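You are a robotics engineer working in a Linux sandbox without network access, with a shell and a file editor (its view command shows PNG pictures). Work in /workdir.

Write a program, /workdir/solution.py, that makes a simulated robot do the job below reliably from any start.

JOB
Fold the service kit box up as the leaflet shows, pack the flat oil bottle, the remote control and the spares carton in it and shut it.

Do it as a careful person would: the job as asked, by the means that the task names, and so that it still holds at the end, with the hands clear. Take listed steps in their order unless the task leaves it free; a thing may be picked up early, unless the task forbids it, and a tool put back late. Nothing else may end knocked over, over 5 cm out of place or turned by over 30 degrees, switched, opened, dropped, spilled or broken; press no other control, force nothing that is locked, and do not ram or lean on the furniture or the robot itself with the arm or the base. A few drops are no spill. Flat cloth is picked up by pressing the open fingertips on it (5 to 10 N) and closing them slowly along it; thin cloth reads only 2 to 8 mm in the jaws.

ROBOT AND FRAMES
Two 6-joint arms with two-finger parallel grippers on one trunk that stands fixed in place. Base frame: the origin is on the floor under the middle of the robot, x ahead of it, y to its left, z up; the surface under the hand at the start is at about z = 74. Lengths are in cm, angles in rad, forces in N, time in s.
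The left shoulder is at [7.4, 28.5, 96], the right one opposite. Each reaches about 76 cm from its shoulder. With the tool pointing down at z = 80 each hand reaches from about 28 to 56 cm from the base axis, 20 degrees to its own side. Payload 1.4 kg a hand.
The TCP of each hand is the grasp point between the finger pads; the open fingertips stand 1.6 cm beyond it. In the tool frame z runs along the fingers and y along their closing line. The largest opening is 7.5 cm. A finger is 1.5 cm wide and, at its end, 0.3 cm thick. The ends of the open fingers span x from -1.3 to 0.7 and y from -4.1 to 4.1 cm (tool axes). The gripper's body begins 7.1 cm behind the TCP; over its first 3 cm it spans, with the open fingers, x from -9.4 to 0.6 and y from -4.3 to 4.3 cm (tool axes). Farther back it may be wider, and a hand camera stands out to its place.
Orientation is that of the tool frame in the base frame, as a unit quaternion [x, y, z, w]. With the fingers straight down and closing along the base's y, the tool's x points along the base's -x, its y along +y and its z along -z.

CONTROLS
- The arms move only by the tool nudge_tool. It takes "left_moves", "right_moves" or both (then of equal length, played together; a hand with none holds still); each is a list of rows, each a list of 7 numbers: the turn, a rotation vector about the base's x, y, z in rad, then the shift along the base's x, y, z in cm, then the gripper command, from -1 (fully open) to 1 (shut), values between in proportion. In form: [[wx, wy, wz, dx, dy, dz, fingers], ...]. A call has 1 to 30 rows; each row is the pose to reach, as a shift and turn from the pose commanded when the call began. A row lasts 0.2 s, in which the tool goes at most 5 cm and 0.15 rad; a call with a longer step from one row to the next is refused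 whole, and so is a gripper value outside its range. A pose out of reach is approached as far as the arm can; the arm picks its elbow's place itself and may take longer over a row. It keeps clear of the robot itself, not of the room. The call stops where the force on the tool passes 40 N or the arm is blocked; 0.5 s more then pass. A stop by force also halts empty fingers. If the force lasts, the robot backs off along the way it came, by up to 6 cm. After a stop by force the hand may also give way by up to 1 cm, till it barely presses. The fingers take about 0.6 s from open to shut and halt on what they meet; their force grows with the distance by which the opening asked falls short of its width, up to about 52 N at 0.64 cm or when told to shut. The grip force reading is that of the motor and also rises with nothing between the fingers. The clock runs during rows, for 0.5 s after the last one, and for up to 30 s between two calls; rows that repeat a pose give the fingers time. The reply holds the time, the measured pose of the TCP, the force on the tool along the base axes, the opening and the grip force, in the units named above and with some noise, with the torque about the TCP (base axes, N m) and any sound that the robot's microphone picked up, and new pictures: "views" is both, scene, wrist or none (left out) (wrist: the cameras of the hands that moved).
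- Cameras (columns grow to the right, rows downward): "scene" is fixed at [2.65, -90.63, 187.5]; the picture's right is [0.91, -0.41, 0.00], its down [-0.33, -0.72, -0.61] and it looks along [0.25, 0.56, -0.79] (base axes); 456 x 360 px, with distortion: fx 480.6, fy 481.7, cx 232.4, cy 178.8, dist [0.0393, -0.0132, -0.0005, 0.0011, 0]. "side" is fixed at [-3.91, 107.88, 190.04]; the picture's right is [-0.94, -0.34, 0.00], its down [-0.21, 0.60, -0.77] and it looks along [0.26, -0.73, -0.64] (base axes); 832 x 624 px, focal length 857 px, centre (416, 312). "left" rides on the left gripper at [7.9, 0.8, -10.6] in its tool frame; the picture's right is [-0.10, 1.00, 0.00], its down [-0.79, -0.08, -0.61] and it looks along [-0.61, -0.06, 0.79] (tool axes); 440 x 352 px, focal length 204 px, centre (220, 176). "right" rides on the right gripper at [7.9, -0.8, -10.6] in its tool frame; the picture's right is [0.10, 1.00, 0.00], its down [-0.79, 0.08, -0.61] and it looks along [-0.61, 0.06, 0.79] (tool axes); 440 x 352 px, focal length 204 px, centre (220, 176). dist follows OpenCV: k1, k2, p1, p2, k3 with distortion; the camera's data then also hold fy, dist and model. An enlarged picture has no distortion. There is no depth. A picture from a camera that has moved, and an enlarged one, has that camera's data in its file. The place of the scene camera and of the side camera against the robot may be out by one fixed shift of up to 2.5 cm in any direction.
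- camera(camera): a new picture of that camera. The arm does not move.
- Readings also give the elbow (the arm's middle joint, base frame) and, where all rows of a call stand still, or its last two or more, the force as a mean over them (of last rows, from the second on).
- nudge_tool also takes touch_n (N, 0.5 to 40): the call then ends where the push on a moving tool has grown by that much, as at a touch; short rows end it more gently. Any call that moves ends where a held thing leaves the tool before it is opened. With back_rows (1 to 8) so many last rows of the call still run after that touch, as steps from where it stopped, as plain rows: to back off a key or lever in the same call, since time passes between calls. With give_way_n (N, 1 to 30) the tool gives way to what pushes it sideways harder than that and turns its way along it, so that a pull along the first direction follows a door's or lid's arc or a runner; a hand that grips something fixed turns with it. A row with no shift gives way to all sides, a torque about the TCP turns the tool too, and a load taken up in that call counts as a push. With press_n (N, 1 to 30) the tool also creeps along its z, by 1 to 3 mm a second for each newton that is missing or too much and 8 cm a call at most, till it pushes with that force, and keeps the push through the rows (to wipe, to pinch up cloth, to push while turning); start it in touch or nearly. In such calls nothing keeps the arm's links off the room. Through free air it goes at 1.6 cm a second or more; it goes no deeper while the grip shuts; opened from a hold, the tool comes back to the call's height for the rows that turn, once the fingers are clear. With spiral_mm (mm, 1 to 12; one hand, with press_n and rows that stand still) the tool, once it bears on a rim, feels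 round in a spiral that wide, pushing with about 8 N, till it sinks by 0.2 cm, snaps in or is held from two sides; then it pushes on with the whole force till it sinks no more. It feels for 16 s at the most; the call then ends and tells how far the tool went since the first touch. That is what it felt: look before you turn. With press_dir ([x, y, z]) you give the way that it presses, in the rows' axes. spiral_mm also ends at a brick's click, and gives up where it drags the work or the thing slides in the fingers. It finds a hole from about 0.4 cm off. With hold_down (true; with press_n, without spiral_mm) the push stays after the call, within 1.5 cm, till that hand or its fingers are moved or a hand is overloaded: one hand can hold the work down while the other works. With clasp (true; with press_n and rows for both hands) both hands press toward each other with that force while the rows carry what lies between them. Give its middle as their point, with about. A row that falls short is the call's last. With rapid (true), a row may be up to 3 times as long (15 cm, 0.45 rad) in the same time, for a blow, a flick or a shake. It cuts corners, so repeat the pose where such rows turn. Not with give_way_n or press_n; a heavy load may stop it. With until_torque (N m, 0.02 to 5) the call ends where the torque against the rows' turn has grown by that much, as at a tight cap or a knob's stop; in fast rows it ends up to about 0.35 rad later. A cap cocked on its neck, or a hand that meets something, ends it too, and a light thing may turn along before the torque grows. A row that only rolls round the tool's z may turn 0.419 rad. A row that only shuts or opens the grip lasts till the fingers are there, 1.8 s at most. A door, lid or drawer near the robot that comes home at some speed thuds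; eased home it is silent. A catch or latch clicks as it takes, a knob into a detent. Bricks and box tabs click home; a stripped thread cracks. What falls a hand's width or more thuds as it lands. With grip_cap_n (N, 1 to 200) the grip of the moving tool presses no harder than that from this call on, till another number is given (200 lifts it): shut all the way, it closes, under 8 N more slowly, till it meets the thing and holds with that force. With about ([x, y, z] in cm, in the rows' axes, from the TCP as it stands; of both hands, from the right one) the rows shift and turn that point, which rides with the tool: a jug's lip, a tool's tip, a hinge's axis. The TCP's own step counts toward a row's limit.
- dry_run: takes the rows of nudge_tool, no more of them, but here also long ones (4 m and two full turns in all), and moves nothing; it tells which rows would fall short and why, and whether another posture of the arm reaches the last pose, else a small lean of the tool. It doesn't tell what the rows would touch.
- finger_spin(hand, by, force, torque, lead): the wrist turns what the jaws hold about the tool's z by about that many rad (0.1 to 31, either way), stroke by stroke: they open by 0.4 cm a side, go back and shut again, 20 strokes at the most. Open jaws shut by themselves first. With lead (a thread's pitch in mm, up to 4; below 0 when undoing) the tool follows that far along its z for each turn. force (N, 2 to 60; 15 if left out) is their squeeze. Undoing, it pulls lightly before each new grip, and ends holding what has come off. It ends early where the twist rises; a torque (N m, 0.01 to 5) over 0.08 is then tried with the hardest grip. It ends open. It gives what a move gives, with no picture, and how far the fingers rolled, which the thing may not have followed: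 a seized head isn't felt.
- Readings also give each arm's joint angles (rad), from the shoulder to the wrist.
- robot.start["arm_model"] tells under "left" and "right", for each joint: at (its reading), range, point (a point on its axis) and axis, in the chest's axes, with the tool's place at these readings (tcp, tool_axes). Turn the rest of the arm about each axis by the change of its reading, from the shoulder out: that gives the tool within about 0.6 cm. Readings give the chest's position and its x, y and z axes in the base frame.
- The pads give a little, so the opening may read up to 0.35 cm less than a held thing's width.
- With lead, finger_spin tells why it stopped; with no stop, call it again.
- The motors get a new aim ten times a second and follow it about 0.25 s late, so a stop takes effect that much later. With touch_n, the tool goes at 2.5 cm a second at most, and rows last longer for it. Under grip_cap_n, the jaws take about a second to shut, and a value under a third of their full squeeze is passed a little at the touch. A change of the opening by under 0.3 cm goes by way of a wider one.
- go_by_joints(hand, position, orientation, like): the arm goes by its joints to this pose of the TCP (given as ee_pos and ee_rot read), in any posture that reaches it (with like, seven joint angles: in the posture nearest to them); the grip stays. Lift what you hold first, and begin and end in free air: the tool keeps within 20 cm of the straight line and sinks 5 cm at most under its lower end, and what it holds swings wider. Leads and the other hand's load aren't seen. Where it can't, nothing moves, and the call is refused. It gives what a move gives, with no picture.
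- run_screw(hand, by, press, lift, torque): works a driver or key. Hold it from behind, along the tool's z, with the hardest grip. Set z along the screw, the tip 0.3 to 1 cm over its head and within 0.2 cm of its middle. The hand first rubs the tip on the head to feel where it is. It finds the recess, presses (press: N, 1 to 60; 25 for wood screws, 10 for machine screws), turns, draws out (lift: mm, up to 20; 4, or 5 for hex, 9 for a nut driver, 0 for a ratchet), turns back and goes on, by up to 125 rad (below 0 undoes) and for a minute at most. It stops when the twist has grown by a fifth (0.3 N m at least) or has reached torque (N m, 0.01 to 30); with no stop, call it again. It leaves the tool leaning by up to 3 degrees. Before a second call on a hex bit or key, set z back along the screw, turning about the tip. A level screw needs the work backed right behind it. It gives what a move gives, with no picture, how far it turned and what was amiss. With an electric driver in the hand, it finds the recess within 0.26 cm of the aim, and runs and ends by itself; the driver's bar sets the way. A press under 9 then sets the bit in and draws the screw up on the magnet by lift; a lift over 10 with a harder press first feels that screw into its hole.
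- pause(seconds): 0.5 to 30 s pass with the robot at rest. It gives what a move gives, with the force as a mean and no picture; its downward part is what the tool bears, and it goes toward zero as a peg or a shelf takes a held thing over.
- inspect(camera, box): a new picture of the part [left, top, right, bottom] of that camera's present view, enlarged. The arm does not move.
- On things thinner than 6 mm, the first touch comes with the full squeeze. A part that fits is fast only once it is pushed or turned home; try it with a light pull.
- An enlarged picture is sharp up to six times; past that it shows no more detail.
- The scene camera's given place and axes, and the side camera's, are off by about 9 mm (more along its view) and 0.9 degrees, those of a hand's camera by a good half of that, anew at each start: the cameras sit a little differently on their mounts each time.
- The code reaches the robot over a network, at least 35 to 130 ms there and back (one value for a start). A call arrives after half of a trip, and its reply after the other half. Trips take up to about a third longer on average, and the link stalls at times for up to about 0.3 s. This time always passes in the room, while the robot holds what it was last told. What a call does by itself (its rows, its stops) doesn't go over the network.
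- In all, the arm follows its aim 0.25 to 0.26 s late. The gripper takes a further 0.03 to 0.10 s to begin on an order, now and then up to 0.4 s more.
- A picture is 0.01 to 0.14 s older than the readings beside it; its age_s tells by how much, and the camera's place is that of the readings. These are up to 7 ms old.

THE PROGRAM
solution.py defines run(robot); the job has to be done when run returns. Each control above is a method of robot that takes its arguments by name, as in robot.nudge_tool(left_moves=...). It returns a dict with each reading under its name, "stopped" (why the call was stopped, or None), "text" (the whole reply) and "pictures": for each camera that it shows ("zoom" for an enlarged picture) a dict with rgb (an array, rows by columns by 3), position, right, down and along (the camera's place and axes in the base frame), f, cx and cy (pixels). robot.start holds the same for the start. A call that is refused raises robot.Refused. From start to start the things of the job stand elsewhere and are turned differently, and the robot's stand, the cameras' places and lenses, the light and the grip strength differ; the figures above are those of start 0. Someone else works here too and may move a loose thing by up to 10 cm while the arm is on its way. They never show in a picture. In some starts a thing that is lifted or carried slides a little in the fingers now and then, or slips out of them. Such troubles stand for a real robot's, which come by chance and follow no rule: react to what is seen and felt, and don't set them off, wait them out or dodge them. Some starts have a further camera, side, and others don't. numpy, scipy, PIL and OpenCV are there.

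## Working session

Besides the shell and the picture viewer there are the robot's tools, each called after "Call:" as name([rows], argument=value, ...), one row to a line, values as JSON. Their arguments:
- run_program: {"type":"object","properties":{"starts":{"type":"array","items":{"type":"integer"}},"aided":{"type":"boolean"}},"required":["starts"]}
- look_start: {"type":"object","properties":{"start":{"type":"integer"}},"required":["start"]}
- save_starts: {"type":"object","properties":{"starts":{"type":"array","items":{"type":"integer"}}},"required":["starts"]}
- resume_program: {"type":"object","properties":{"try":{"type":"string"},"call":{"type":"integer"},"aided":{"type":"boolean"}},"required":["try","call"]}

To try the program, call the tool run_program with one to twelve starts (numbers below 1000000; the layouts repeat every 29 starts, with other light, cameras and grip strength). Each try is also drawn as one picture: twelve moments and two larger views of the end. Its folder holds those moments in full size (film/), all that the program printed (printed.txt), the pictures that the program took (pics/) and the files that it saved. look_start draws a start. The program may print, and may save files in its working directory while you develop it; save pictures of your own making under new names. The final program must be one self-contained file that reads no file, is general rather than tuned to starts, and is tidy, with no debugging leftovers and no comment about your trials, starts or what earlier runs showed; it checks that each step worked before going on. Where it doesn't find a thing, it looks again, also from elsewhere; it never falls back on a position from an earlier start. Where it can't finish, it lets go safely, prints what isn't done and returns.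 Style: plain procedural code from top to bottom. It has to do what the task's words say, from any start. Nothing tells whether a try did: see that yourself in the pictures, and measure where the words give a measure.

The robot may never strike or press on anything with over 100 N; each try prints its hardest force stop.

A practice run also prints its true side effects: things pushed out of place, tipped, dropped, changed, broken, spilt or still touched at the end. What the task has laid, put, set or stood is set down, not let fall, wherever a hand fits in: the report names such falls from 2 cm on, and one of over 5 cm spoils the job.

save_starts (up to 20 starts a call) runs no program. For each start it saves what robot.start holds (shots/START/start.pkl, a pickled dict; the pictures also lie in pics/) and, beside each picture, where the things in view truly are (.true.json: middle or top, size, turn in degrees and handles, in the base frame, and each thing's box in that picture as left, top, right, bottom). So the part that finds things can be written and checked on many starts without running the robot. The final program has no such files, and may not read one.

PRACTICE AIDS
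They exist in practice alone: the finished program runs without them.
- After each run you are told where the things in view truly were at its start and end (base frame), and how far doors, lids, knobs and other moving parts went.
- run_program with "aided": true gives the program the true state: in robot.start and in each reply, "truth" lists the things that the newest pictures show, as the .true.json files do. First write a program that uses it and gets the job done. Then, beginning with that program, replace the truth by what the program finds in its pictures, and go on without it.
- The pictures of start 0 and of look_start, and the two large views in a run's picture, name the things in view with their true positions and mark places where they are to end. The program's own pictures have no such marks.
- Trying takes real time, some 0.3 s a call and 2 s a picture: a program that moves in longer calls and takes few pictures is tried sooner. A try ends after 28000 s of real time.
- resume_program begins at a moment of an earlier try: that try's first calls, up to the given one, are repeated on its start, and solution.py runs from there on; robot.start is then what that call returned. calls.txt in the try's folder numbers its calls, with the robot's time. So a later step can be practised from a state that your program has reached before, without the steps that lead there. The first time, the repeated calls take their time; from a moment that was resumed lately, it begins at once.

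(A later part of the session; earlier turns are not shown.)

```bash
cd /workdir && ls dev && wc -l dev/p*.py dev/d0.py && cat dev/p1_arm.py
```

```text
base.py
build.py
cal1.py
cal2.py
d0.py
e1.py
e10.py
e11.py
e12.py
e13.py
e14.py
e15.py
e16.py
e17.py
e18.py
e19.py
e2.py
e20.py
e21.py
e22.py
e23.py
e24.py
e25.py
e26.py
e27.py
e28.py
e29.py
e3.py
e30.py
e31.py
e32.py
e33.py
e34.py
e35.py
e36.py
e37.py
e38.py
e39.py
e4.py
e5.py
e6.py
e7.py
e8.py
e9.py
est16.txt
fr1.py
kin.py
lay.py
lg.py
map1.py
mk.sh
mock.py
mont.py
out.sh
outl.py
p1_arm.py
p2_see.py
p3_setup.py
p4_fold.py
p5_pack.py
prof.py
rect.py
sc.py
sc2.py
sc3.py
t_cal.py
tips.py
top.py
  243 dev/p1_arm.py
  233 dev/p2_see.py
  267 dev/p3_setup.py
  273 dev/p4_fold.py
  219 dev/p5_pack.py
   12 dev/prof.py
  104 dev/d0.py
 1351 total
"""Fold the service kit box, pack it and shut it."""
import itertools

import cv2
import numpy as np
from scipy.ndimage import map_coordinates
from scipy.spatial.distance import cdist
from scipy.spatial.transform import Rotation

HANDS = ('left', 'right')
OTHER = {'left': 'right', 'right': 'left'}
X, Y, Z = np.eye(3)
DEG = np.pi / 180

# Everything the program has learnt so far in this run.
S = {}


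class Trouble(Exception):
    """A step that could not be finished."""


# ---------------------------------------------------------------- geometry

def vec(*v):
    return np.array(v, float)


def unit(v):
    return np.asarray(v, float) / np.linalg.norm(v)


def turn(axis, angle=1.0):
    """Rotation matrix of the rotation vector axis * angle."""
    return cv2.Rodrigues(np.asarray(axis, float) * angle)[0]


def rotvec(R):
    return Rotation.from_matrix(R).as_rotvec()


def cross(a, b):
    """Cross product of two vectors, or of two lists of them."""
    return a[..., [1, 2, 0]] * b[..., [2, 0, 1]] - a[..., [2, 0, 1]] * b[..., [1, 2, 0]]


def tool_axes(along, closing):
    """Tool orientation from the way the fingers point and their closing line."""
    z = unit(along)
    y = unit(closing - z * np.dot(closing, z))
    return np.column_stack([cross(y, z), y, z])


# ---------------------------------------------------------------- the arms

SHOULDER = {'left': vec(6, 30, 96), 'right': vec(6, -30, 96)}
UPPER, FORE, CRANK, WRIST = 26.4, 25.22, 0.2402, 7.4
HAND = vec(4.45, 0, 16.63)
LOW = vec(-2.58, -1.53, 0.04, -1.53, 0.04, -2.05)
HIGH = vec(2.58, 2.05, 3.05, 1.53, 3.10, 2.05)
FRICTION = vec(4, 13, 9, 6, 6, 6) / 1000     # rad by which a joint trails its command
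BACKLASH = 0.0022                            # rad by which a link trails its motor
SAG = vec(0, 0.5, 2, 3, 2, 0) / 1000           # rad per N m between motor and link
STIFF = vec(80, 80, 80, 10, 10, 10)          # N m per rad
TIP = 1.6
OPEN = 7.5


def chain(hand, q):
    """TCP, tool axes, and a point and the axis of each joint."""
    R1 = turn(Z, q[0])
    p2 = SHOULDER[hand] + 2 * R1[:, 0]
    lean = lambda a: R1[:, 0] * np.sin(a) + Z * np.cos(a)
    p3 = p2 + UPPER * lean(q[1])
    p4 = p3 + FORE * lean(q[1] + q[2] - CRANK)
    R4 = R1 @ turn(Y, q[1] + q[2] + q[3])
    p5 = p4 + WRIST * R4[:, 2]
    R = R4 @ turn(X, q[4] - np.pi / 2) @ turn(Z, q[5])
    return (p5 + R @ HAND, R, np.array([SHOULDER[hand], p2, p3, p4, p5, p5]),
            np.array([Z, R1[:, 1], R1[:, 1], R1[:, 1], R4[:, 0], R[:, 2]]))


def solve_arm(hand, p, R):
    """Joint angles for a tool pose, and the room left to the limits (below 0: out of reach)."""
    w = p - R @ HAND - SHOULDER[hand]
    q1 = np.arctan2(w[1], w[0])
    L = turn(Z, -q1) @ R
    pitch = np.arctan2(L[0, 2], L[2, 2]) % (2 * np.pi)
    M = turn(Y, -pitch) @ L
    r, z = np.hypot(w[0], w[1]) - 2 - WRIST * np.sin(pitch), w[2] - WRIST * np.cos(pitch)
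    c = (r * r + z * z - UPPER ** 2 - FORE ** 2) / (2 * UPPER * FORE)
    bend = np.arccos(np.clip(c, -1, 1))
    q2 = np.arctan2(r, z) - np.arctan2(FORE * np.sin(bend), UPPER + FORE * np.cos(bend))
    q = vec(q1, q2, bend + CRANK, pitch - q2 - bend - CRANK,
            np.arctan2(-M[1, 2], M[2, 2]) + np.pi / 2, np.arctan2(-M[0, 1], M[0, 0]))
    return q, min((q - LOW).min(), (HIGH - q).min(), 2 * (0.98 - c))


def read_joints(hand, reply):
    """The six joint readings, both arms in the right arm's senses of turn."""
    q = np.array(reply[hand + '_joint angles'], float)[[0, 1, 3, 4, 5, 6]]
    return q if hand == 'right' else q * vec(-1, 1, 1, 1, -1, -1) + vec(0, 0, 0, 0, np.pi, 0)


def torques(hand, q, goal):
    """Joint torques (N m) of a goal's force, which acts e cm from between the fingertips along their line."""
    p, R, at, axes = chain(hand, q)
    return (cross(p + R @ vec(0, goal['e'], TIP) - at, goal['f']) * axes).sum(1) / 100


def weight_torques(hand, q):
    p, R, at, axes = chain(hand, q)
    links = [(1, (at[1] + at[2]) / 2, 14.4), (2, (at[2] + at[3]) / 2, 9.6), (3, (at[3] + at[4]) / 2, 4.6),
             (4, at[4], 3.9), (5, at[4] + 6.5 * R[:, 2], 6.9)]
    return sum((cross(c - at, -n * Z) * axes).sum(1) * (np.arange(6) <= j) for j, c, n in links) / 100


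def link_shift(hand, q, sense, goal):
    """How far the links stand from their motors' readings, apart from the fixed offsets."""
    return SAG * (weight_torques(hand, q) - torques(hand, q, goal)) - BACKLASH * sense


def link_angles(hand):
    """Present joint readings with sag and backlash, but without the fixed offsets."""
    q = read_joints(hand, S['reply'])
    return q + link_shift(hand, q, S['sense'][hand], S['goal'][hand])


def hand_pose(hand):
    """Best knowledge of where the point between the fingertips is, and of the tool's axes."""
    p, R = chain(hand, link_angles(hand) + S['est'][hand][:6])[:2]
    return p + TIP * R[:, 2], R


def call(name, **args):
    reply = getattr(S['robot'], name)(**args)
    if 'left_joint angles' in reply:
        S['reply'] = reply
    return reply


def start_arms(robot):
    S.update(robot=robot, reply=robot.start, cmd={}, goal={}, sense={}, trim={}, want={})
    for hand in HANDS:
        S['sense'][hand], S['trim'][hand] = np.zeros(6), np.zeros(6)
        S['goal'][hand] = {'f': np.zeros(3), 'w': OPEN, 'e': 0.0}
        resume_from_readings(hand)


def resume_from_readings(hand):
    reply = S['reply']
    S['cmd'][hand] = vec(*reply[hand + '_ee_pos']), Rotation.from_quat(reply[hand + '_ee_rot']).as_matrix()
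    S['want'][hand] = read_joints(hand, reply)
    S['trim'][hand] = np.zeros(6)
    S['goal'][hand]['f'] = np.zeros(3)
    S['goal'][hand]['p'], S['goal'][hand]['R'] = hand_pose(hand)


def motor_angles(hand, goal, sense):
    """Joint readings at which the fingertips are truly at the goal."""
    q, room = solve_arm(hand, goal['p'] - TIP * goal['R'][:, 2], goal['R'])
    q = q - S['est'][hand][:6]
    return q - link_shift(hand, q, sense, goal), room


def blend(a, b, share):
    out = {k: a[k] + share * (b[k] - a[k]) for k in 'pfwe'}
    out['R'] = turn(rotvec(b['R'] @ a['R'].T), share) @ a['R']
    return out


def move(step=2.0, still=1, views=None, **args):
    """Lead one or both hands through goals: dicts of the fingertips' place p, the tool's axes R,
    the opening w and the force f to push with. What a goal leaves out stays as it was."""
    ways = {h: args.pop(h) for h in HANDS if h in args}
    ways = {h: w if isinstance(w, list) else [w] for h, w in ways.items()}
    goals = {h: [S['goal'][h]] for h in ways}
    for i in range(max(map(len, ways.values()))):
        legs = {h: (goals[h][-1], {**goals[h][-1], **(w[i] if i < len(w) else {})}) for h, w in ways.items()}
        n = max(max(np.linalg.norm(b['p'] - a['p']) / step, np.linalg.norm(rotvec(b['R'] @ a['R'].T)) / 0.11,
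                    np.linalg.norm(b['f'] - a['f']) / 4, abs(b['w'] - a['w']) / 2.5) for a, b in legs.values())
        n = max(1, int(np.ceil(n - 1e-6)))
        for h, (a, b) in legs.items():
            goals[h] += [blend(a, b, (k + 1) / n) for k in range(n)]
    rows = {h: [] for h in ways}
    for h in ways:
        sense, before = S['sense'][h], motor_angles(h, goals[h][0], 0)[0]
        for goal in goals[h][1:] + goals[h][-1:] * still:
            q, room = motor_angles(h, goal, 0)
            if room < -0.02:
                raise Trouble('the %s hand cannot reach %s' % (h, np.round(goal['p'], 1)))
            sense, before = np.clip(sense + (q - before) / 0.003, -1, 1), q
            q = q + BACKLASH * sense
            aim = q + FRICTION * sense + torques(h, q, goal) / STIFF + S['trim'][h]
            rows[h].append((goal, sense, q, chain(h, np.clip(aim, LOW + vec(0, 0, 0.3, 0, 0, 0), HIGH))[:2]))
    return play(rows, views, args)


def play(rows, views, args):
    """Send the rows in calls of 30, with rows put in where a step would be too long."""
    last = {h: S['cmd'][h] for h in rows}
    fine = {h: [] for h in rows}
    for row in zip(*rows.values()):
        row = dict(zip(rows, row))
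        steps = {h: (r[3][0] - last[h][0], rotvec(r[3][1] @ last[h][1].T)) for h, r in row.items()}
        n = 1 + int(max(max(np.linalg.norm(d) / 4.9, np.linalg.norm(w) / 0.147) for d, w in steps.values()))
        for h, (d, w) in steps.items():
            fine[h] += [row[h][:3] + ((last[h][0] + d * k / n, turn(w, k / n) @ last[h][1]),) for k in range(1, n + 1)]
            last[h] = row[h][3]
    total = len(next(iter(fine.values())))
    for first in range(0, total, 30):
        more = {'views': views} if views and first + 30 >= total else {}
        for h in fine:
            p0, R0 = S['cmd'][h]
            part = fine[h][first:first + 30]
            more[h + '_moves'] = [[*rotvec(R @ R0.T).tolist(), *(p - p0).tolist(),
                                   float(np.clip(1 - 2 * goal['w'] / OPEN, -1, 1))] for goal, _, _, (p, R) in part]
            S['goal'][h], S['sense'][h], S['want'][h], S['cmd'][h] = part[-1]
        reply = call('nudge_tool', **args, **more)
        if reply['stopped']:
            for h in fine:
                resume_from_readings(h)
            break
    return reply


def miss(hand):
    """From the goal to where the fingertips are."""
    return hand_pose(hand)[0] - S['goal'][hand]['p']


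def settle(*hands, within=0.12, views=None):
    """In free air: correct the command until the fingertips are at their goal."""
    for _ in range(3):
        off = [h for h in hands if np.linalg.norm(miss(h)) > within]
        if not off:
            break
        for h in off:
            short = S['want'][h] - read_joints(h, S['reply'])
            sense = np.where(np.abs(short) > 0.002, np.sign(short), S['sense'][h])
            S['trim'][h] = np.clip(S['trim'][h] + 0.7 * short * (sense * S['sense'][h] > 0.5), -0.03, 0.03)
            S['sense'][h] = sense
        move(**{h: {} for h in off})
```

```bash
cd /workdir && cat dev/p2_see.py dev/p3_setup.py
```

```text
# ---------------------------------------------------------------- the box

CARD = 0.3
# name: parent, a point of the crease, its axis, outline (cm, on the flat blank; y towards the lid)
PANELS = {
    'base': (None, None, None, [(-10.15, -8.15), (10.15, -8.15), (10.15, 8.15), (-10.15, 8.15)]),
    'front': ('base', (0, -8.15), -X, [(-10.35, -8.15), (-10.35, -12.97), (10.35, -12.97), (10.35, -8.15)]),
    'top': ('front', (0, -12.97), -X, [(-9.9, -12.97), (-9.9, -13.66), (9.9, -13.66), (9.9, -12.97)]),
    'inner': ('top', (0, -13.66), -X, [(-9.9, -13.66), (-9.7, -18.3), (-7.4, -18.3), (-7.25, -18.6), (-4.1, -18.6),
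                                       (-3.95, -18.3), (3.95, -18.3), (4.1, -18.6), (7.25, -18.6), (7.4, -18.3),
                                       (9.7, -18.3), (9.9, -13.66)]),
    'back': ('base', (0, 8.15), X, [(10.2, 8.15), (10.2, 12.95), (-10.2, 12.95), (-10.2, 8.15)]),
    'lid': ('back', (0, 12.95), X, [(9.75, 12.95), (9.75, 28.27), (-9.75, 28.27), (-9.75, 12.95)]),
    'flap': ('lid', (0, 28.27), X, [(9.2, 28.27), (8.05, 32.19), (-8.05, 32.19), (-9.2, 28.27)]),
}
for side, sign in (('+', 1), ('-', -1)):
    for name, parent, point, axis, outline in (
            ('side', 'base', (10.15, 0), -sign * Y, [(10.15, -7.85), (14.97, -7.85), (14.97, 7.85), (10.15, 7.85)]),
            ('ear', 'side' + side, (0, -7.82), -X,
             [(10.55, -7.82), (10.55, -13.8), (13.85, -13.8), (14.85, -12.1), (14.85, -7.82)]),
            ('rear', 'side' + side, (0, 7.82), X,
             [(14.85, 7.82), (14.85, 11.6), (13.85, 13.35), (10.55, 13.35), (10.55, 7.82)]),
            ('wing', 'lid', (9.7, 0), -sign * Y,
             [(9.7, 13.5), (10.8, 13.7), (12, 14.8), (13, 16.4), (13.75, 18), (13.75, 26), (9.7, 27.6)])):
        PANELS[name + side] = (parent, (sign * point[0], point[1]), axis, [(sign * x, y) for x, y in outline[::sign]])
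CREASES = list(PANELS)[1:]


def cut_edges():
    """Points on the cut edges of each panel, with the outward direction there."""
    outlines = {n: np.float32(p[3]) for n, p in PANELS.items()}
    found = []
    for name, outline in outlines.items():
        for a, b in zip(outline, np.roll(outline, -1, 0)):
            length = np.linalg.norm(b - a)
            out = vec(b[1] - a[1], a[0] - b[0]) / length
            for share in np.linspace(0.12, 0.88, int(length * 1.6)) if length > 1.5 else []:
                p = a + share * (b - a)
                if all(cv2.pointPolygonTest(o, tuple(p + 0.6 * out), False) < 0 for o in outlines.values()):
                    found.append((list(PANELS).index(name), *p, 0, *out, 0))
    found = np.array(found)
    return found[:, 0].astype(int), found[:, 1:4], found[:, 4:]


EDGE_PANEL, EDGE_POINT, EDGE_OUT = cut_edges()


def box_frame(est=None):
    """Middle of the base's underside, and the box's axes."""
    box = (est or S['est'])['box']
    return vec(box[0], box[1], (est or S['est'])['table'][0]), turn(Z, box[2])


def on_box(x, y, z=0.0):
    origin, axes = box_frame()
    return origin + axes @ vec(x, y, z)


def box_dir(x, y, z=0.0):
    return box_frame()[1] @ vec(x, y, z)


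def panel_frames(est):
    """For each panel the rotation and shift from the flat blank to the base frame."""
    origin, axes = box_frame(est)
    frames = {'base': (axes, origin + Z * CARD / 2)}
    for name in CREASES:
        parent, point, axis, _ = PANELS[name]
        R, t = frames[parent]
        fold = turn(axis, est[name][0])
        frames[name] = R @ fold, t + R @ (vec(*point, 0) - fold @ vec(*point, 0))
    return frames


# ---------------------------------------------------------------- seeing

FINGERTIP = vec(0.47, 3.9, 1.57)
# How far each unknown may be out before any picture is taken.
ARM_DOUBT = vec(0.012, 0.02, 0.025, 0.04, 0.04, 0.04, 0.5, 0.25, 0.5, 0.007, 0.007, 0.005)
PLAY = vec(1, 1.5, 2, 2.5, 2, 2.5) / 1000


def picture_axes(pic):
    return np.column_stack([pic['right'], pic['down'], pic['along']])


def take_view(camera, pic):
    """A picture with what is needed to place its camera."""
    view = {'camera': camera, 'rgb': pic['rgb'], 'f': vec(pic['f'], pic.get('fy', pic['f'])),
            'centre': vec(pic['cx'], pic['cy']) - 0.5, 'at': vec(*pic['position']), 'axes': picture_axes(pic)}
    if pic.get('dist') is not None and np.any(pic['dist']):
        K = np.array([[view['f'][0], 0, view['centre'][0]], [0, view['f'][1], view['centre'][1]], [0, 0, 1]])
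        view['rgb'] = cv2.undistort(np.ascontiguousarray(pic['rgb']), K, np.array(pic['dist'], float))
    if camera in HANDS:
        view['q'] = link_angles(camera)
        view['opening'] = S['reply'][camera + '_grip_width']
    return view


def look(camera):
    return take_view(camera, call('camera', camera=camera)['pictures'][camera])


def mount(hand, est):
    at, axes = S['mount'][hand]
    return at + est[hand][6:9], turn(est[hand][9:]) @ axes


def camera_pose(view, est, play=0):
    camera = view['camera']
    if camera not in HANDS:
        return view['at'] + est[camera][:3], turn(est[camera][3:]) @ view['axes']
    p, R = chain(camera, view['q'] + est[camera][:6] + play)[:2]
    at, axes = mount(camera, est)
    return p + R @ at, R @ axes


def project(view, pose, points):
    local = (points - pose[0]) @ pose[1]
    return view['f'] * local[..., :2] / np.maximum(local[..., 2:], 0.5) + view['centre']


def sample(image, pixels, **args):
    return map_coordinates(image, [pixels[..., 1], pixels[..., 0]], order=1, **args)


def start_estimates(start):
    S['est'] = {'box': np.zeros(3), 'table': vec(74), 'scene': np.zeros(6), 'side': np.zeros(6),
                'left': np.zeros(12), 'right': np.zeros(12), **{name: np.zeros(1) for name in CREASES}}
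    S['mount'] = {}
    for hand in HANDS:
        R = Rotation.from_quat(start[hand + '_ee_rot']).as_matrix()
        pic = start['pictures'][hand]
        S['mount'][hand] = R.T @ (vec(*pic['position']) - start[hand + '_ee_pos']), R.T @ picture_axes(pic)


def edge_points(est):
    """The cut edges' points on the card's inner face, a step outward and a step along, in the base frame."""
    frames = list(panel_frames(est).values())
    R, t = np.array([f[0] for f in frames])[EDGE_PANEL], np.array([f[1] for f in frames])[EDGE_PANEL]
    place = lambda v: np.einsum('nij,nj->ni', R, v)
    return place(EDGE_POINT + Z * CARD / 2) + t, place(EDGE_OUT), place(cross(Z, EDGE_OUT))


def match_edges(view, est, play, reach):
    """For each edge point, the place nearby where card gives way to something else."""
    if 'warm' not in view:
        rgb = view['rgb'].astype(np.float32)
        view['warm'] = cv2.GaussianBlur(rgb[..., 0] - rgb[..., 2], (0, 0), 0.6)
        grey = rgb.mean(2)
        dark = (grey < 0.55 * np.median(grey[view['warm'] >= np.percentile(view['warm'], 90)])).astype(np.uint8)
        view['hidden'] = cv2.dilate(cv2.erode(dark, None, iterations=3), None, iterations=6).astype(np.float32)
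    pose = camera_pose(view, est, play)
    points, out, along = edge_points(est)
    at = project(view, pose, points)
    d = project(view, pose, points + 0.1 * along) - at
    normal = np.c_[-d[:, 1], d[:, 0]] / (np.linalg.norm(d, axis=1)[:, None] + 1e-9)
    normal *= np.sign(((project(view, pose, points + 0.1 * out) - at) * normal).sum(1))[:, None]
    line = at[:, None] + normal[:, None] * np.arange(-reach - 1, reach + 1.01, 0.25)[:, None]
    warm = sample(view['warm'], line, mode='nearest')
    drop = (warm[:, :-8] - warm[:, 8:]) * (sample(view['hidden'], line, cval=1)[:, 4:-4] < 0.01)
    best, strength = drop.argmax(1), drop.max(1)
    good = (strength > max(0.35 * np.percentile(strength, 92), 6)) & (best > 0) & (best < drop.shape[1] - 1)
    return np.flatnonzero(good), line[good, best[good] + 4], normal[good]


def adjust(views, doubt, reaches, prior=None, extra=None, play_doubt=PLAY):
    """Fit the unknowns named in doubt (name: standard deviations) to the edges seen in the views.
    Returns the new estimates, and for each view the number of edge points that agree."""
    prior = prior or S['est']
    names = list(doubt)
    scale = np.concatenate([doubt[n] for n in names] + [play_doubt] * len(views))
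    cuts = np.cumsum([len(doubt[n]) for n in names])

    def unpack(x):
        parts = np.split(x * scale, cuts)
        return {**S['est'], **{n: prior[n] + d for n, d in zip(names, parts)}}, parts[-1].reshape(-1, 6)

    def errors(x, only=None):
        est, play = unpack(x)
        points = edge_points(est)[0]
        out = [((project(v, camera_pose(v, est, play[i]), points[m[0]]) - m[1]) * m[2]).sum(1)
               if only in (None, i) else now[i] for i, (v, m) in enumerate(zip(views, matches))]
        return out + [extra(est) if extra else np.zeros(0)]

    x = np.concatenate([S['est'][n] - prior[n] for n in names] + [np.zeros(6 * len(views))]) / scale
    for reach in reaches:
        est, play = unpack(x)
        matches = [match_edges(v, est, play[i], reach) for i, v in enumerate(views)]
        now = errors(x)
        e = np.concatenate(now)
        J = np.column_stack([np.concatenate(errors(x + 1e-3 * d, (k - cuts[-1]) // 6 if k >= cuts[-1] else None)) - e
                             for k, d in enumerate(np.eye(len(x)))]) / 1e-3
        noise, edge, dx = max(0.5, reach / 5), np.arange(len(e)) < len(e) - len(now[-1]), np.zeros(len(x))
        for _ in range(6):
            weight = np.where(edge, 0.2 / (noise ** 2 + (e + J @ dx) ** 2), 1)
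            dx = -np.linalg.solve(J.T @ (J * weight[:, None]) + np.eye(len(x)), J.T @ (weight * e) + x)
        x = x + dx
    return unpack(x)[0], [int((np.abs(e) < 1).sum()) for e in errors(x)[:-1]]


def find_fingertips(hand, views):
    """Pixels of the two open fingertips, from pictures with different things behind them."""
    grey = np.median([v['rgb'].astype(np.float32).mean(2) for v in views], 0)
    at, axes = S['mount'][hand]
    found = []
    for sign in (-1, 1):
        u, v = np.int32(project(views[0], (at, axes), FINGERTIP * vec(1, sign, 1)))
        patch = cv2.resize(grey[v - 16:v + 24, u - 20:u + 20], None, fx=5, fy=5, interpolation=cv2.INTER_CUBIC)
        dark = (patch < (np.percentile(patch[-40:], 15) + np.median(patch[:60])) / 2).astype(np.uint8)
        labels = cv2.connectedComponents(cv2.morphologyEx(dark, cv2.MORPH_OPEN, np.ones((7, 7))))[1]
        rows, cols = np.nonzero(labels == np.bincount(labels[-1][labels[-1] > 0], minlength=2).argmax())
        top = rows.min()
        found.append(vec(u - 20 + (cols[rows < top + 8].mean() - 2) / 5, v - 16 + (top - 2.5) / 5))
    return np.array(found)


def calibrate(views):
    """Joint offsets, camera mounts and the blank's place from pictures of the flat blank."""
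    start = dict(S['est'])
    tips = {h: find_fingertips(h, [v for v in views if v['camera'] == h]) for h in HANDS}
    lens = {v['camera']: v for v in views}

    def tip_errors(est):
        both = np.array([FINGERTIP * vec(1, -1, 1), FINGERTIP])
        return np.concatenate([(project(lens[h], mount(h, est), both) - tips[h]).ravel() / 0.4 for h in HANDS])

    doubt = {'box': vec(2, 2, 0.05), 'table': vec(0.3), 'left': ARM_DOUBT, 'right': ARM_DOUBT}
    S['est'], agree = adjust(views, doubt, (28, 22, 16, 12, 8, 5, 3, 2), start, tip_errors)
    S['tips'] = tips
    return agree


# ---------------------------------------------------------------- getting about

def by_joints(hand, goal, via=5, start=None):
    """Goals along the joint-space line from the present goal."""
    start = start or S['goal'][hand]
    ends = [solve_arm(hand, g['p'] - TIP * g['R'][:, 2], g['R'])[0] for g in (start, {**start, **goal})]
    way = []
    for share in np.linspace(0, 1, via + 1)[1:]:
        p, R = chain(hand, ends[0] + share * (ends[1] - ends[0]))[:2]
        way.append({**goal, 'p': p + TIP * R[:, 2], 'R': R})
    return way


def outward(hand, p):
    """Level direction from the shoulder to a point."""
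    return unit((p - SHOULDER[hand]) * vec(1, 1, 0))


def natural(hand, p, lean=0.0, roll=0.0, swing=0.0):
    """Fingers down at p, leaning away from the shoulder and to its left, rolled about their axis."""
    out = outward(hand, p)
    left = cross(Z, out)
    return turn(left, -lean) @ turn(out, swing) @ tool_axes(-Z, left) @ turn(Z, roll)


def rest(hand):
    p = SHOULDER[hand] + vec(24, 2 if hand == 'left' else -2, -2)
    return {'p': p, 'R': natural(hand, p), 'f': np.zeros(3)}


def room(hand, goal):
    return solve_arm(hand, goal['p'] - TIP * goal['R'][:, 2], goal['R'])[1]


def viewpoint(hand, target, roll, swing, height):
    """A goal from which the hand's camera has the target a little above the fingertips in its picture."""
    best = None
    for lean in np.arange(-0.3, 0.71, 0.1):
        p = target + height * Z
        for _ in range(3):
            R = natural(hand, p, lean, roll, swing)
            eye, sight = R @ vec(7.9, 0, -12.2), R @ vec(-0.45, 0, 0.89)
            p = target + sight * (height + eye[2]) / sight[2] - eye
        goal = {'p': p, 'R': R, 'w': OPEN}
        score = min(room(hand, goal), 0.2) * 5 - abs(lean) * 0.3
        if best is None or score > best[0]:
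            best = score, goal
    return best[1]


def survey():
    """Both hands look at the flat blank from several postures."""
    views = []
    for hand in HANDS:
        move(step=4, **{OTHER[hand]: by_joints(OTHER[hand], rest(OTHER[hand]))})
        for roll, swing, height, y in ((0, 0, 18, 7), (1.2, 0.25, 11, 2), (0.2, -0.35, 9, 10), (-1.2, -0.1, 14, 7), (-0.4, 0.35, 9, 0)):
            goal = viewpoint(hand, on_box(0, y), roll, swing, height)
            if room(hand, goal) > 0.03:
                reply = move(step=4, views='wrist', **{hand: by_joints(hand, goal)})
                views.append(take_view(hand, reply['pictures'][hand]))
    agree = calibrate(views)
    for hand in HANDS:
        S['goal'][hand]['p'], S['goal'][hand]['R'] = hand_pose(hand)
    return agree


# Corners of the gripper's body and of the camera, and balls round them, from the fingertips in tool axes.
HULL = np.array([(x, y, z) for x in (-9.4, 0.6) for y in (-4.3, 4.3) for z in (-8.7, -14)]
                + [(x, y, z) for x in (6, 10) for y in (-3, 3) for z in (-11.5, -15)])
BODY = np.array([(-2, 2, -10.5, 3), (-2, -2, -10.5, 3), (-7, 2, -10.5, 3), (-7, -2, -10.5, 3), (-4.8, 0, -14, 5.8),
                 (3, 0, -13, 1.5), (8.3, 0, -12.7, 2.5)])
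FINGER = np.array([(0, 0.1, -0.3, 0.5), (-0.3, 0.2, -1.5, 0.8), (-1.3, 0.2, -1.8, 0.6), (-0.3, 0.3, -3, 0.8), (-1.4, 0.3, -3, 0.7),
                   (-2.5, 0.3, -3.2, 0.7), (-0.6, 0.7, -5, 1.1), (-2.3, 0.7, -5, 1), (-3.9, 0.7, -5, 1), (-1, 1.2, -7, 1.5),
                   (-3.5, 1.2, -7, 1.5), (-5.7, 1.2, -7, 1.5), (-7.9, 1.2, -7.3, 1.4)])


def arm_balls(hand, goal, commanded=False):
    """Middles and radii of balls that hold the arm at a goal, or at the command that gives the goal's force."""
    q = solve_arm(hand, goal['p'] - TIP * goal['R'][:, 2], goal['R'])[0]
    p, R, at, _ = chain(hand, q + torques(hand, q, goal) / STIFF if commanded else q)
    arm = [at[4]] + [at[3] + share * (at[2] - at[3]) for share in (0, 0.25, 0.5, 0.75, 1)]
    finger = FINGER + vec(0, goal['w'] / 2, 0, 0)
    tool = np.vstack([BODY, finger, finger * vec(1, -1, 1, 1)])
    return np.vstack([p + (tool[:, :3] + TIP * Z) @ R.T, arm]), np.r_[tool[:, 3], 6.8, [6] * 5]


def card_balls(*changes):
    """Small balls all over those parts of the card that stand up, now and with the given angles changed."""
    points = [np.full((1, 3), 999.0)]
    for change in ({},) + changes:
        for name, (R, t) in panel_frames({**S['est'], **{n: vec(a * DEG) for n, a in change.items()}}).items():
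            low, high = np.min(PANELS[name][3], 0), np.max(PANELS[name][3], 0)
            grid = np.meshgrid(*[np.linspace(a, b, int(b - a) + 2) for a, b in zip(low, high)], [0])
            points.append(np.reshape(grid, (3, -1)).T @ R.T + t)
    points = np.vstack(points)
    points = points[points[:, 2] > S['est']['table'][0] + 1.5]
    return points, np.full(len(points), 0.3)


def gap(a, b):
    return (cdist(a[0], b[0]) - a[1][:, None] - b[1]).min()


def away_from(balls, point):
    """The balls apart from those level with a point or below it that lie close by."""
    keep = (np.linalg.norm(balls[0] - point, axis=1) > 6) | (balls[0][:, 2] > point[2] + 0.3)
    return balls[0][keep], balls[1][keep]


def swept(hand, goals):
    balls = [arm_balls(hand, goal) for goal in goals] + [arm_balls(hand, goal, True) for goal in goals if np.any(goal['f'])]
    return tuple(map(np.concatenate, zip(*balls)))


def margin(hand, goal):
    """Room to the joint limits, the bench and the robot's own stand; above 0 the goal can be used."""
    q, left = solve_arm(hand, goal['p'] - TIP * goal['R'][:, 2], goal['R'])
    if left < 0.03:
        return left - 0.03
    p, _, at, _ = chain(hand, q)
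    if np.any(goal['f']):
        aim = q + torques(hand, q, goal) / STIFF
        left = min(left, (aim - LOW).min(), (HIGH - aim).min(), (12 - np.linalg.norm(chain(hand, aim)[0] - p)) / 10)
    hull = goal['p'] + HULL @ goal['R'].T
    points, radius = np.vstack([hull, at[3:5]]), np.r_[np.full(len(hull), 1.5), 5.5, 5.5]
    stand = np.maximum.reduce([points[:, 0] - 15, points[:, 2] - 89.3, np.abs(points[:, 1]) - 42]) - radius
    return min(left - 0.03, stand.min() / 20, (hull[:, 2].min() - S['est']['table'][0] - 1) / 20)


def ranked(hand, way, options, cost):
    """The options whose way(hand, *option) the hand can follow, as (merit, option, goals), best first."""
    found = []
    for option in itertools.product(*options):
        goals, least = way(hand, *option), 0.2
        for goal in goals:
            least = min(least, margin(hand, goal))
            if least < 0:
                break
        else:
            found.append((least - cost(hand, *option), option, goals))
    return sorted(found, key=lambda f: -f[0])


def choose(way, options, cost, hands=HANDS):
    """The hand and the options that suit a way best."""
    found = [(f[0], hand, f[1]) for hand in hands for f in ranked(hand, way, options, cost)[:1]]
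    if not found:
        raise Trouble('no hand can reach the work')
    return max(found)[1:]


def aim(tip, R, w=0.0, finger=0, f=(0, 0, 0)):
    """The goal that puts one fingertip (1 or -1; 0 for their middle) at tip."""
    return {'p': tip - finger * w / 2 * R[:, 1], 'R': R, 'w': w, 'e': finger * w / 2, 'f': vec(*f)}


def above(hand, goal, height):
    """A goal raised, and leant outward as far as the arm needs for that."""
    p = goal['p'] + height * Z
    tries = [{**goal, 'p': p, 'R': turn(cross(outward(hand, p), Z), lean) @ goal['R'], 'f': np.zeros(3)}
             for lean in np.arange(0, 0.5, 0.06)]
    return next((g for g in tries if room(hand, g) > 0.04), tries[0])


def choose_pair(way, options, cost, spots, force, *changes, shared=None):
    """A hand and options for the work, and the goal with which the other hand holds the card down meanwhile.
    spots lists (price, point) where it may do so."""
    def holding(hand, spot, lean, roll, swing):
        return [aim(spots[spot][1], natural(hand, spots[spot][1], lean, roll, swing), f=-force * Z)]

    best, card = (-np.inf, None), card_balls(*changes)
    for hand in HANDS:
        works = ranked(hand, way, options, cost)[:40]
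        holds = works and ranked(OTHER[hand], holding,
                                 (range(len(spots)), (-0.15, 0.05, 0.25, 0.45, 0.7), np.arange(-1.6, 1.7, 0.8), (-0.5, -0.25, 0, 0.25, 0.5)),
                                 lambda hand, spot, lean, roll, swing: spots[spot][0] + 0.4 * (lean ** 2 + swing ** 2))
        holds = [(h[0], h[2][0], arm_balls(OTHER[hand], h[2][0])) for h in holds]
        holds = [h for h in holds if gap(h[2], away_from(card, h[1]['p'])) > 1]
        for merit, option, goals in works:
            goals = goals[:shared]
            busy = swept(hand, goals + [above(hand, goals[0], 7), above(hand, goals[-1], 7)])
            for worth, hold, still in holds:
                if merit + worth <= best[0]:
                    break
                free = gap(busy, still)
                if free > 0.5 and merit + worth + min(free - 3, 0) / 30 > best[0]:
                    best = merit + worth + min(free - 3, 0) / 30, (hand, option, hold)
    if best[1] is None:
        raise Trouble('the two hands cannot reach the work together')
    return best[1]


def joints_of(hand, goal):
    return solve_arm(hand, goal['p'] - TIP * goal['R'][:, 2], goal['R'])[0]


def route(hand, now, goal, other):
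    """The best of a few ways through free air, and how clear it keeps of the other arm's balls."""
    a, b, home = joints_of(hand, now), joints_of(hand, goal), joints_of(hand, rest(hand))
    floor = min(now['p'][2], goal['p'][2]) - 1
    mix = lambda q, r, joints: np.where(np.isin(np.arange(6), joints), r, q)
    best = None
    for stops in ([], [mix(a, b, [5])], [mix(b, a, [5])], [mix(home, a, [5]), mix(home, b, [5])],
                  [mix(a, home, [1, 2, 3]), mix(b, home, [1, 2, 3])], [mix(a, home, [0]), mix(b, home, [0])]):
        way = []
        for q, r in zip([a] + stops, stops + [b]):
            for share in np.linspace(0, 1, 2 + int(np.abs((r - q) * vec(7, 7, 6, 4, 4, 3)).max()))[1:]:
                p, R = chain(hand, q + share * (r - q))[:2]
                way.append(above(hand, {**goal, 'p': p + TIP * R[:, 2], 'R': R}, max(floor - (p + TIP * R[:, 2])[2], 0)))
        way[-1] = goal
        clear = gap(swept(hand, way), other) - 9 * (min(margin(hand, g) for g in way) < -0.03)
        if best is None or clear > best[0] + 0.1:
            best = clear, way
        if clear > 1.5:
            break
    return best


def travel(hand, goal):
    """Through free air to a goal, clear of the other arm."""
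    now = {**S['goal'][hand], 'f': np.zeros(3)}
    goal = {**now, **goal}
    clear, way = route(hand, now, goal, arm_balls(OTHER[hand], S['goal'][OTHER[hand]]))
    if clear < 0: say('route', hand, clear)
    move(step=4.5, **{hand: way})
    if np.linalg.norm(miss(hand)) > 1.5:
        resume_from_readings(hand)
        move(**{hand: goal})


def withdraw(*hands):
    """The hands go back to their resting places together, keeping their rolls."""
    ways = {}
    for hand in hands or HANDS:
        p, R = chain(hand, np.r_[joints_of(hand, rest(hand))[:5], joints_of(hand, S['goal'][hand])[5]])[:2]
        if np.linalg.norm(p + TIP * R[:, 2] - S['goal'][hand]['p']) > 1:
            ways[hand] = by_joints(hand, {'p': p + TIP * R[:, 2], 'R': R, 'f': np.zeros(3)})
    if ways:
        move(step=4.5, **ways)


def fingertip(hand):
    """Where the fingertip that does the work is."""
    p, R = hand_pose(hand)
    return p + S['goal'][hand]['e'] * R[:, 1]


def push(hand, goals, most=14, gain=0.6, **args):
    """Along the goals one by one, adding to their forces what the fingertip turns out to need."""
    more = np.zeros(3)
    for goal in goals:
        f = goal['f'] + more
        goal_now = {**goal, 'f': f * min(1, most / (np.linalg.norm(f) + 1e-9))}
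        reply = move(step=0.7, **{hand: goal_now}, **args)
        if 'held thing' in (reply['stopped'] or ''):
            reply = move(step=0.7, **{hand: goal_now}, **args)
        if reply['stopped'] and 'held thing' not in reply['stopped']:
            raise Trouble('the %s hand was stopped while pushing' % hand)
        short = goal['p'] + goal['e'] * goal['R'][:, 1] - fingertip(hand)
        trace(hand)
        if np.linalg.norm(short) > 3.5:
            move(**{hand: {'f': np.zeros(3)}})
            raise Trouble('the %s hand lost its touch' % hand)
        lever = np.column_stack([torques(hand, S['want'][hand], {**goal, 'f': d}) for d in np.eye(3)])
        more = S['goal'][hand]['f'] - goal['f'] + gain * np.linalg.solve(100 * lever.T @ (lever / STIFF[:, None]), short)
```

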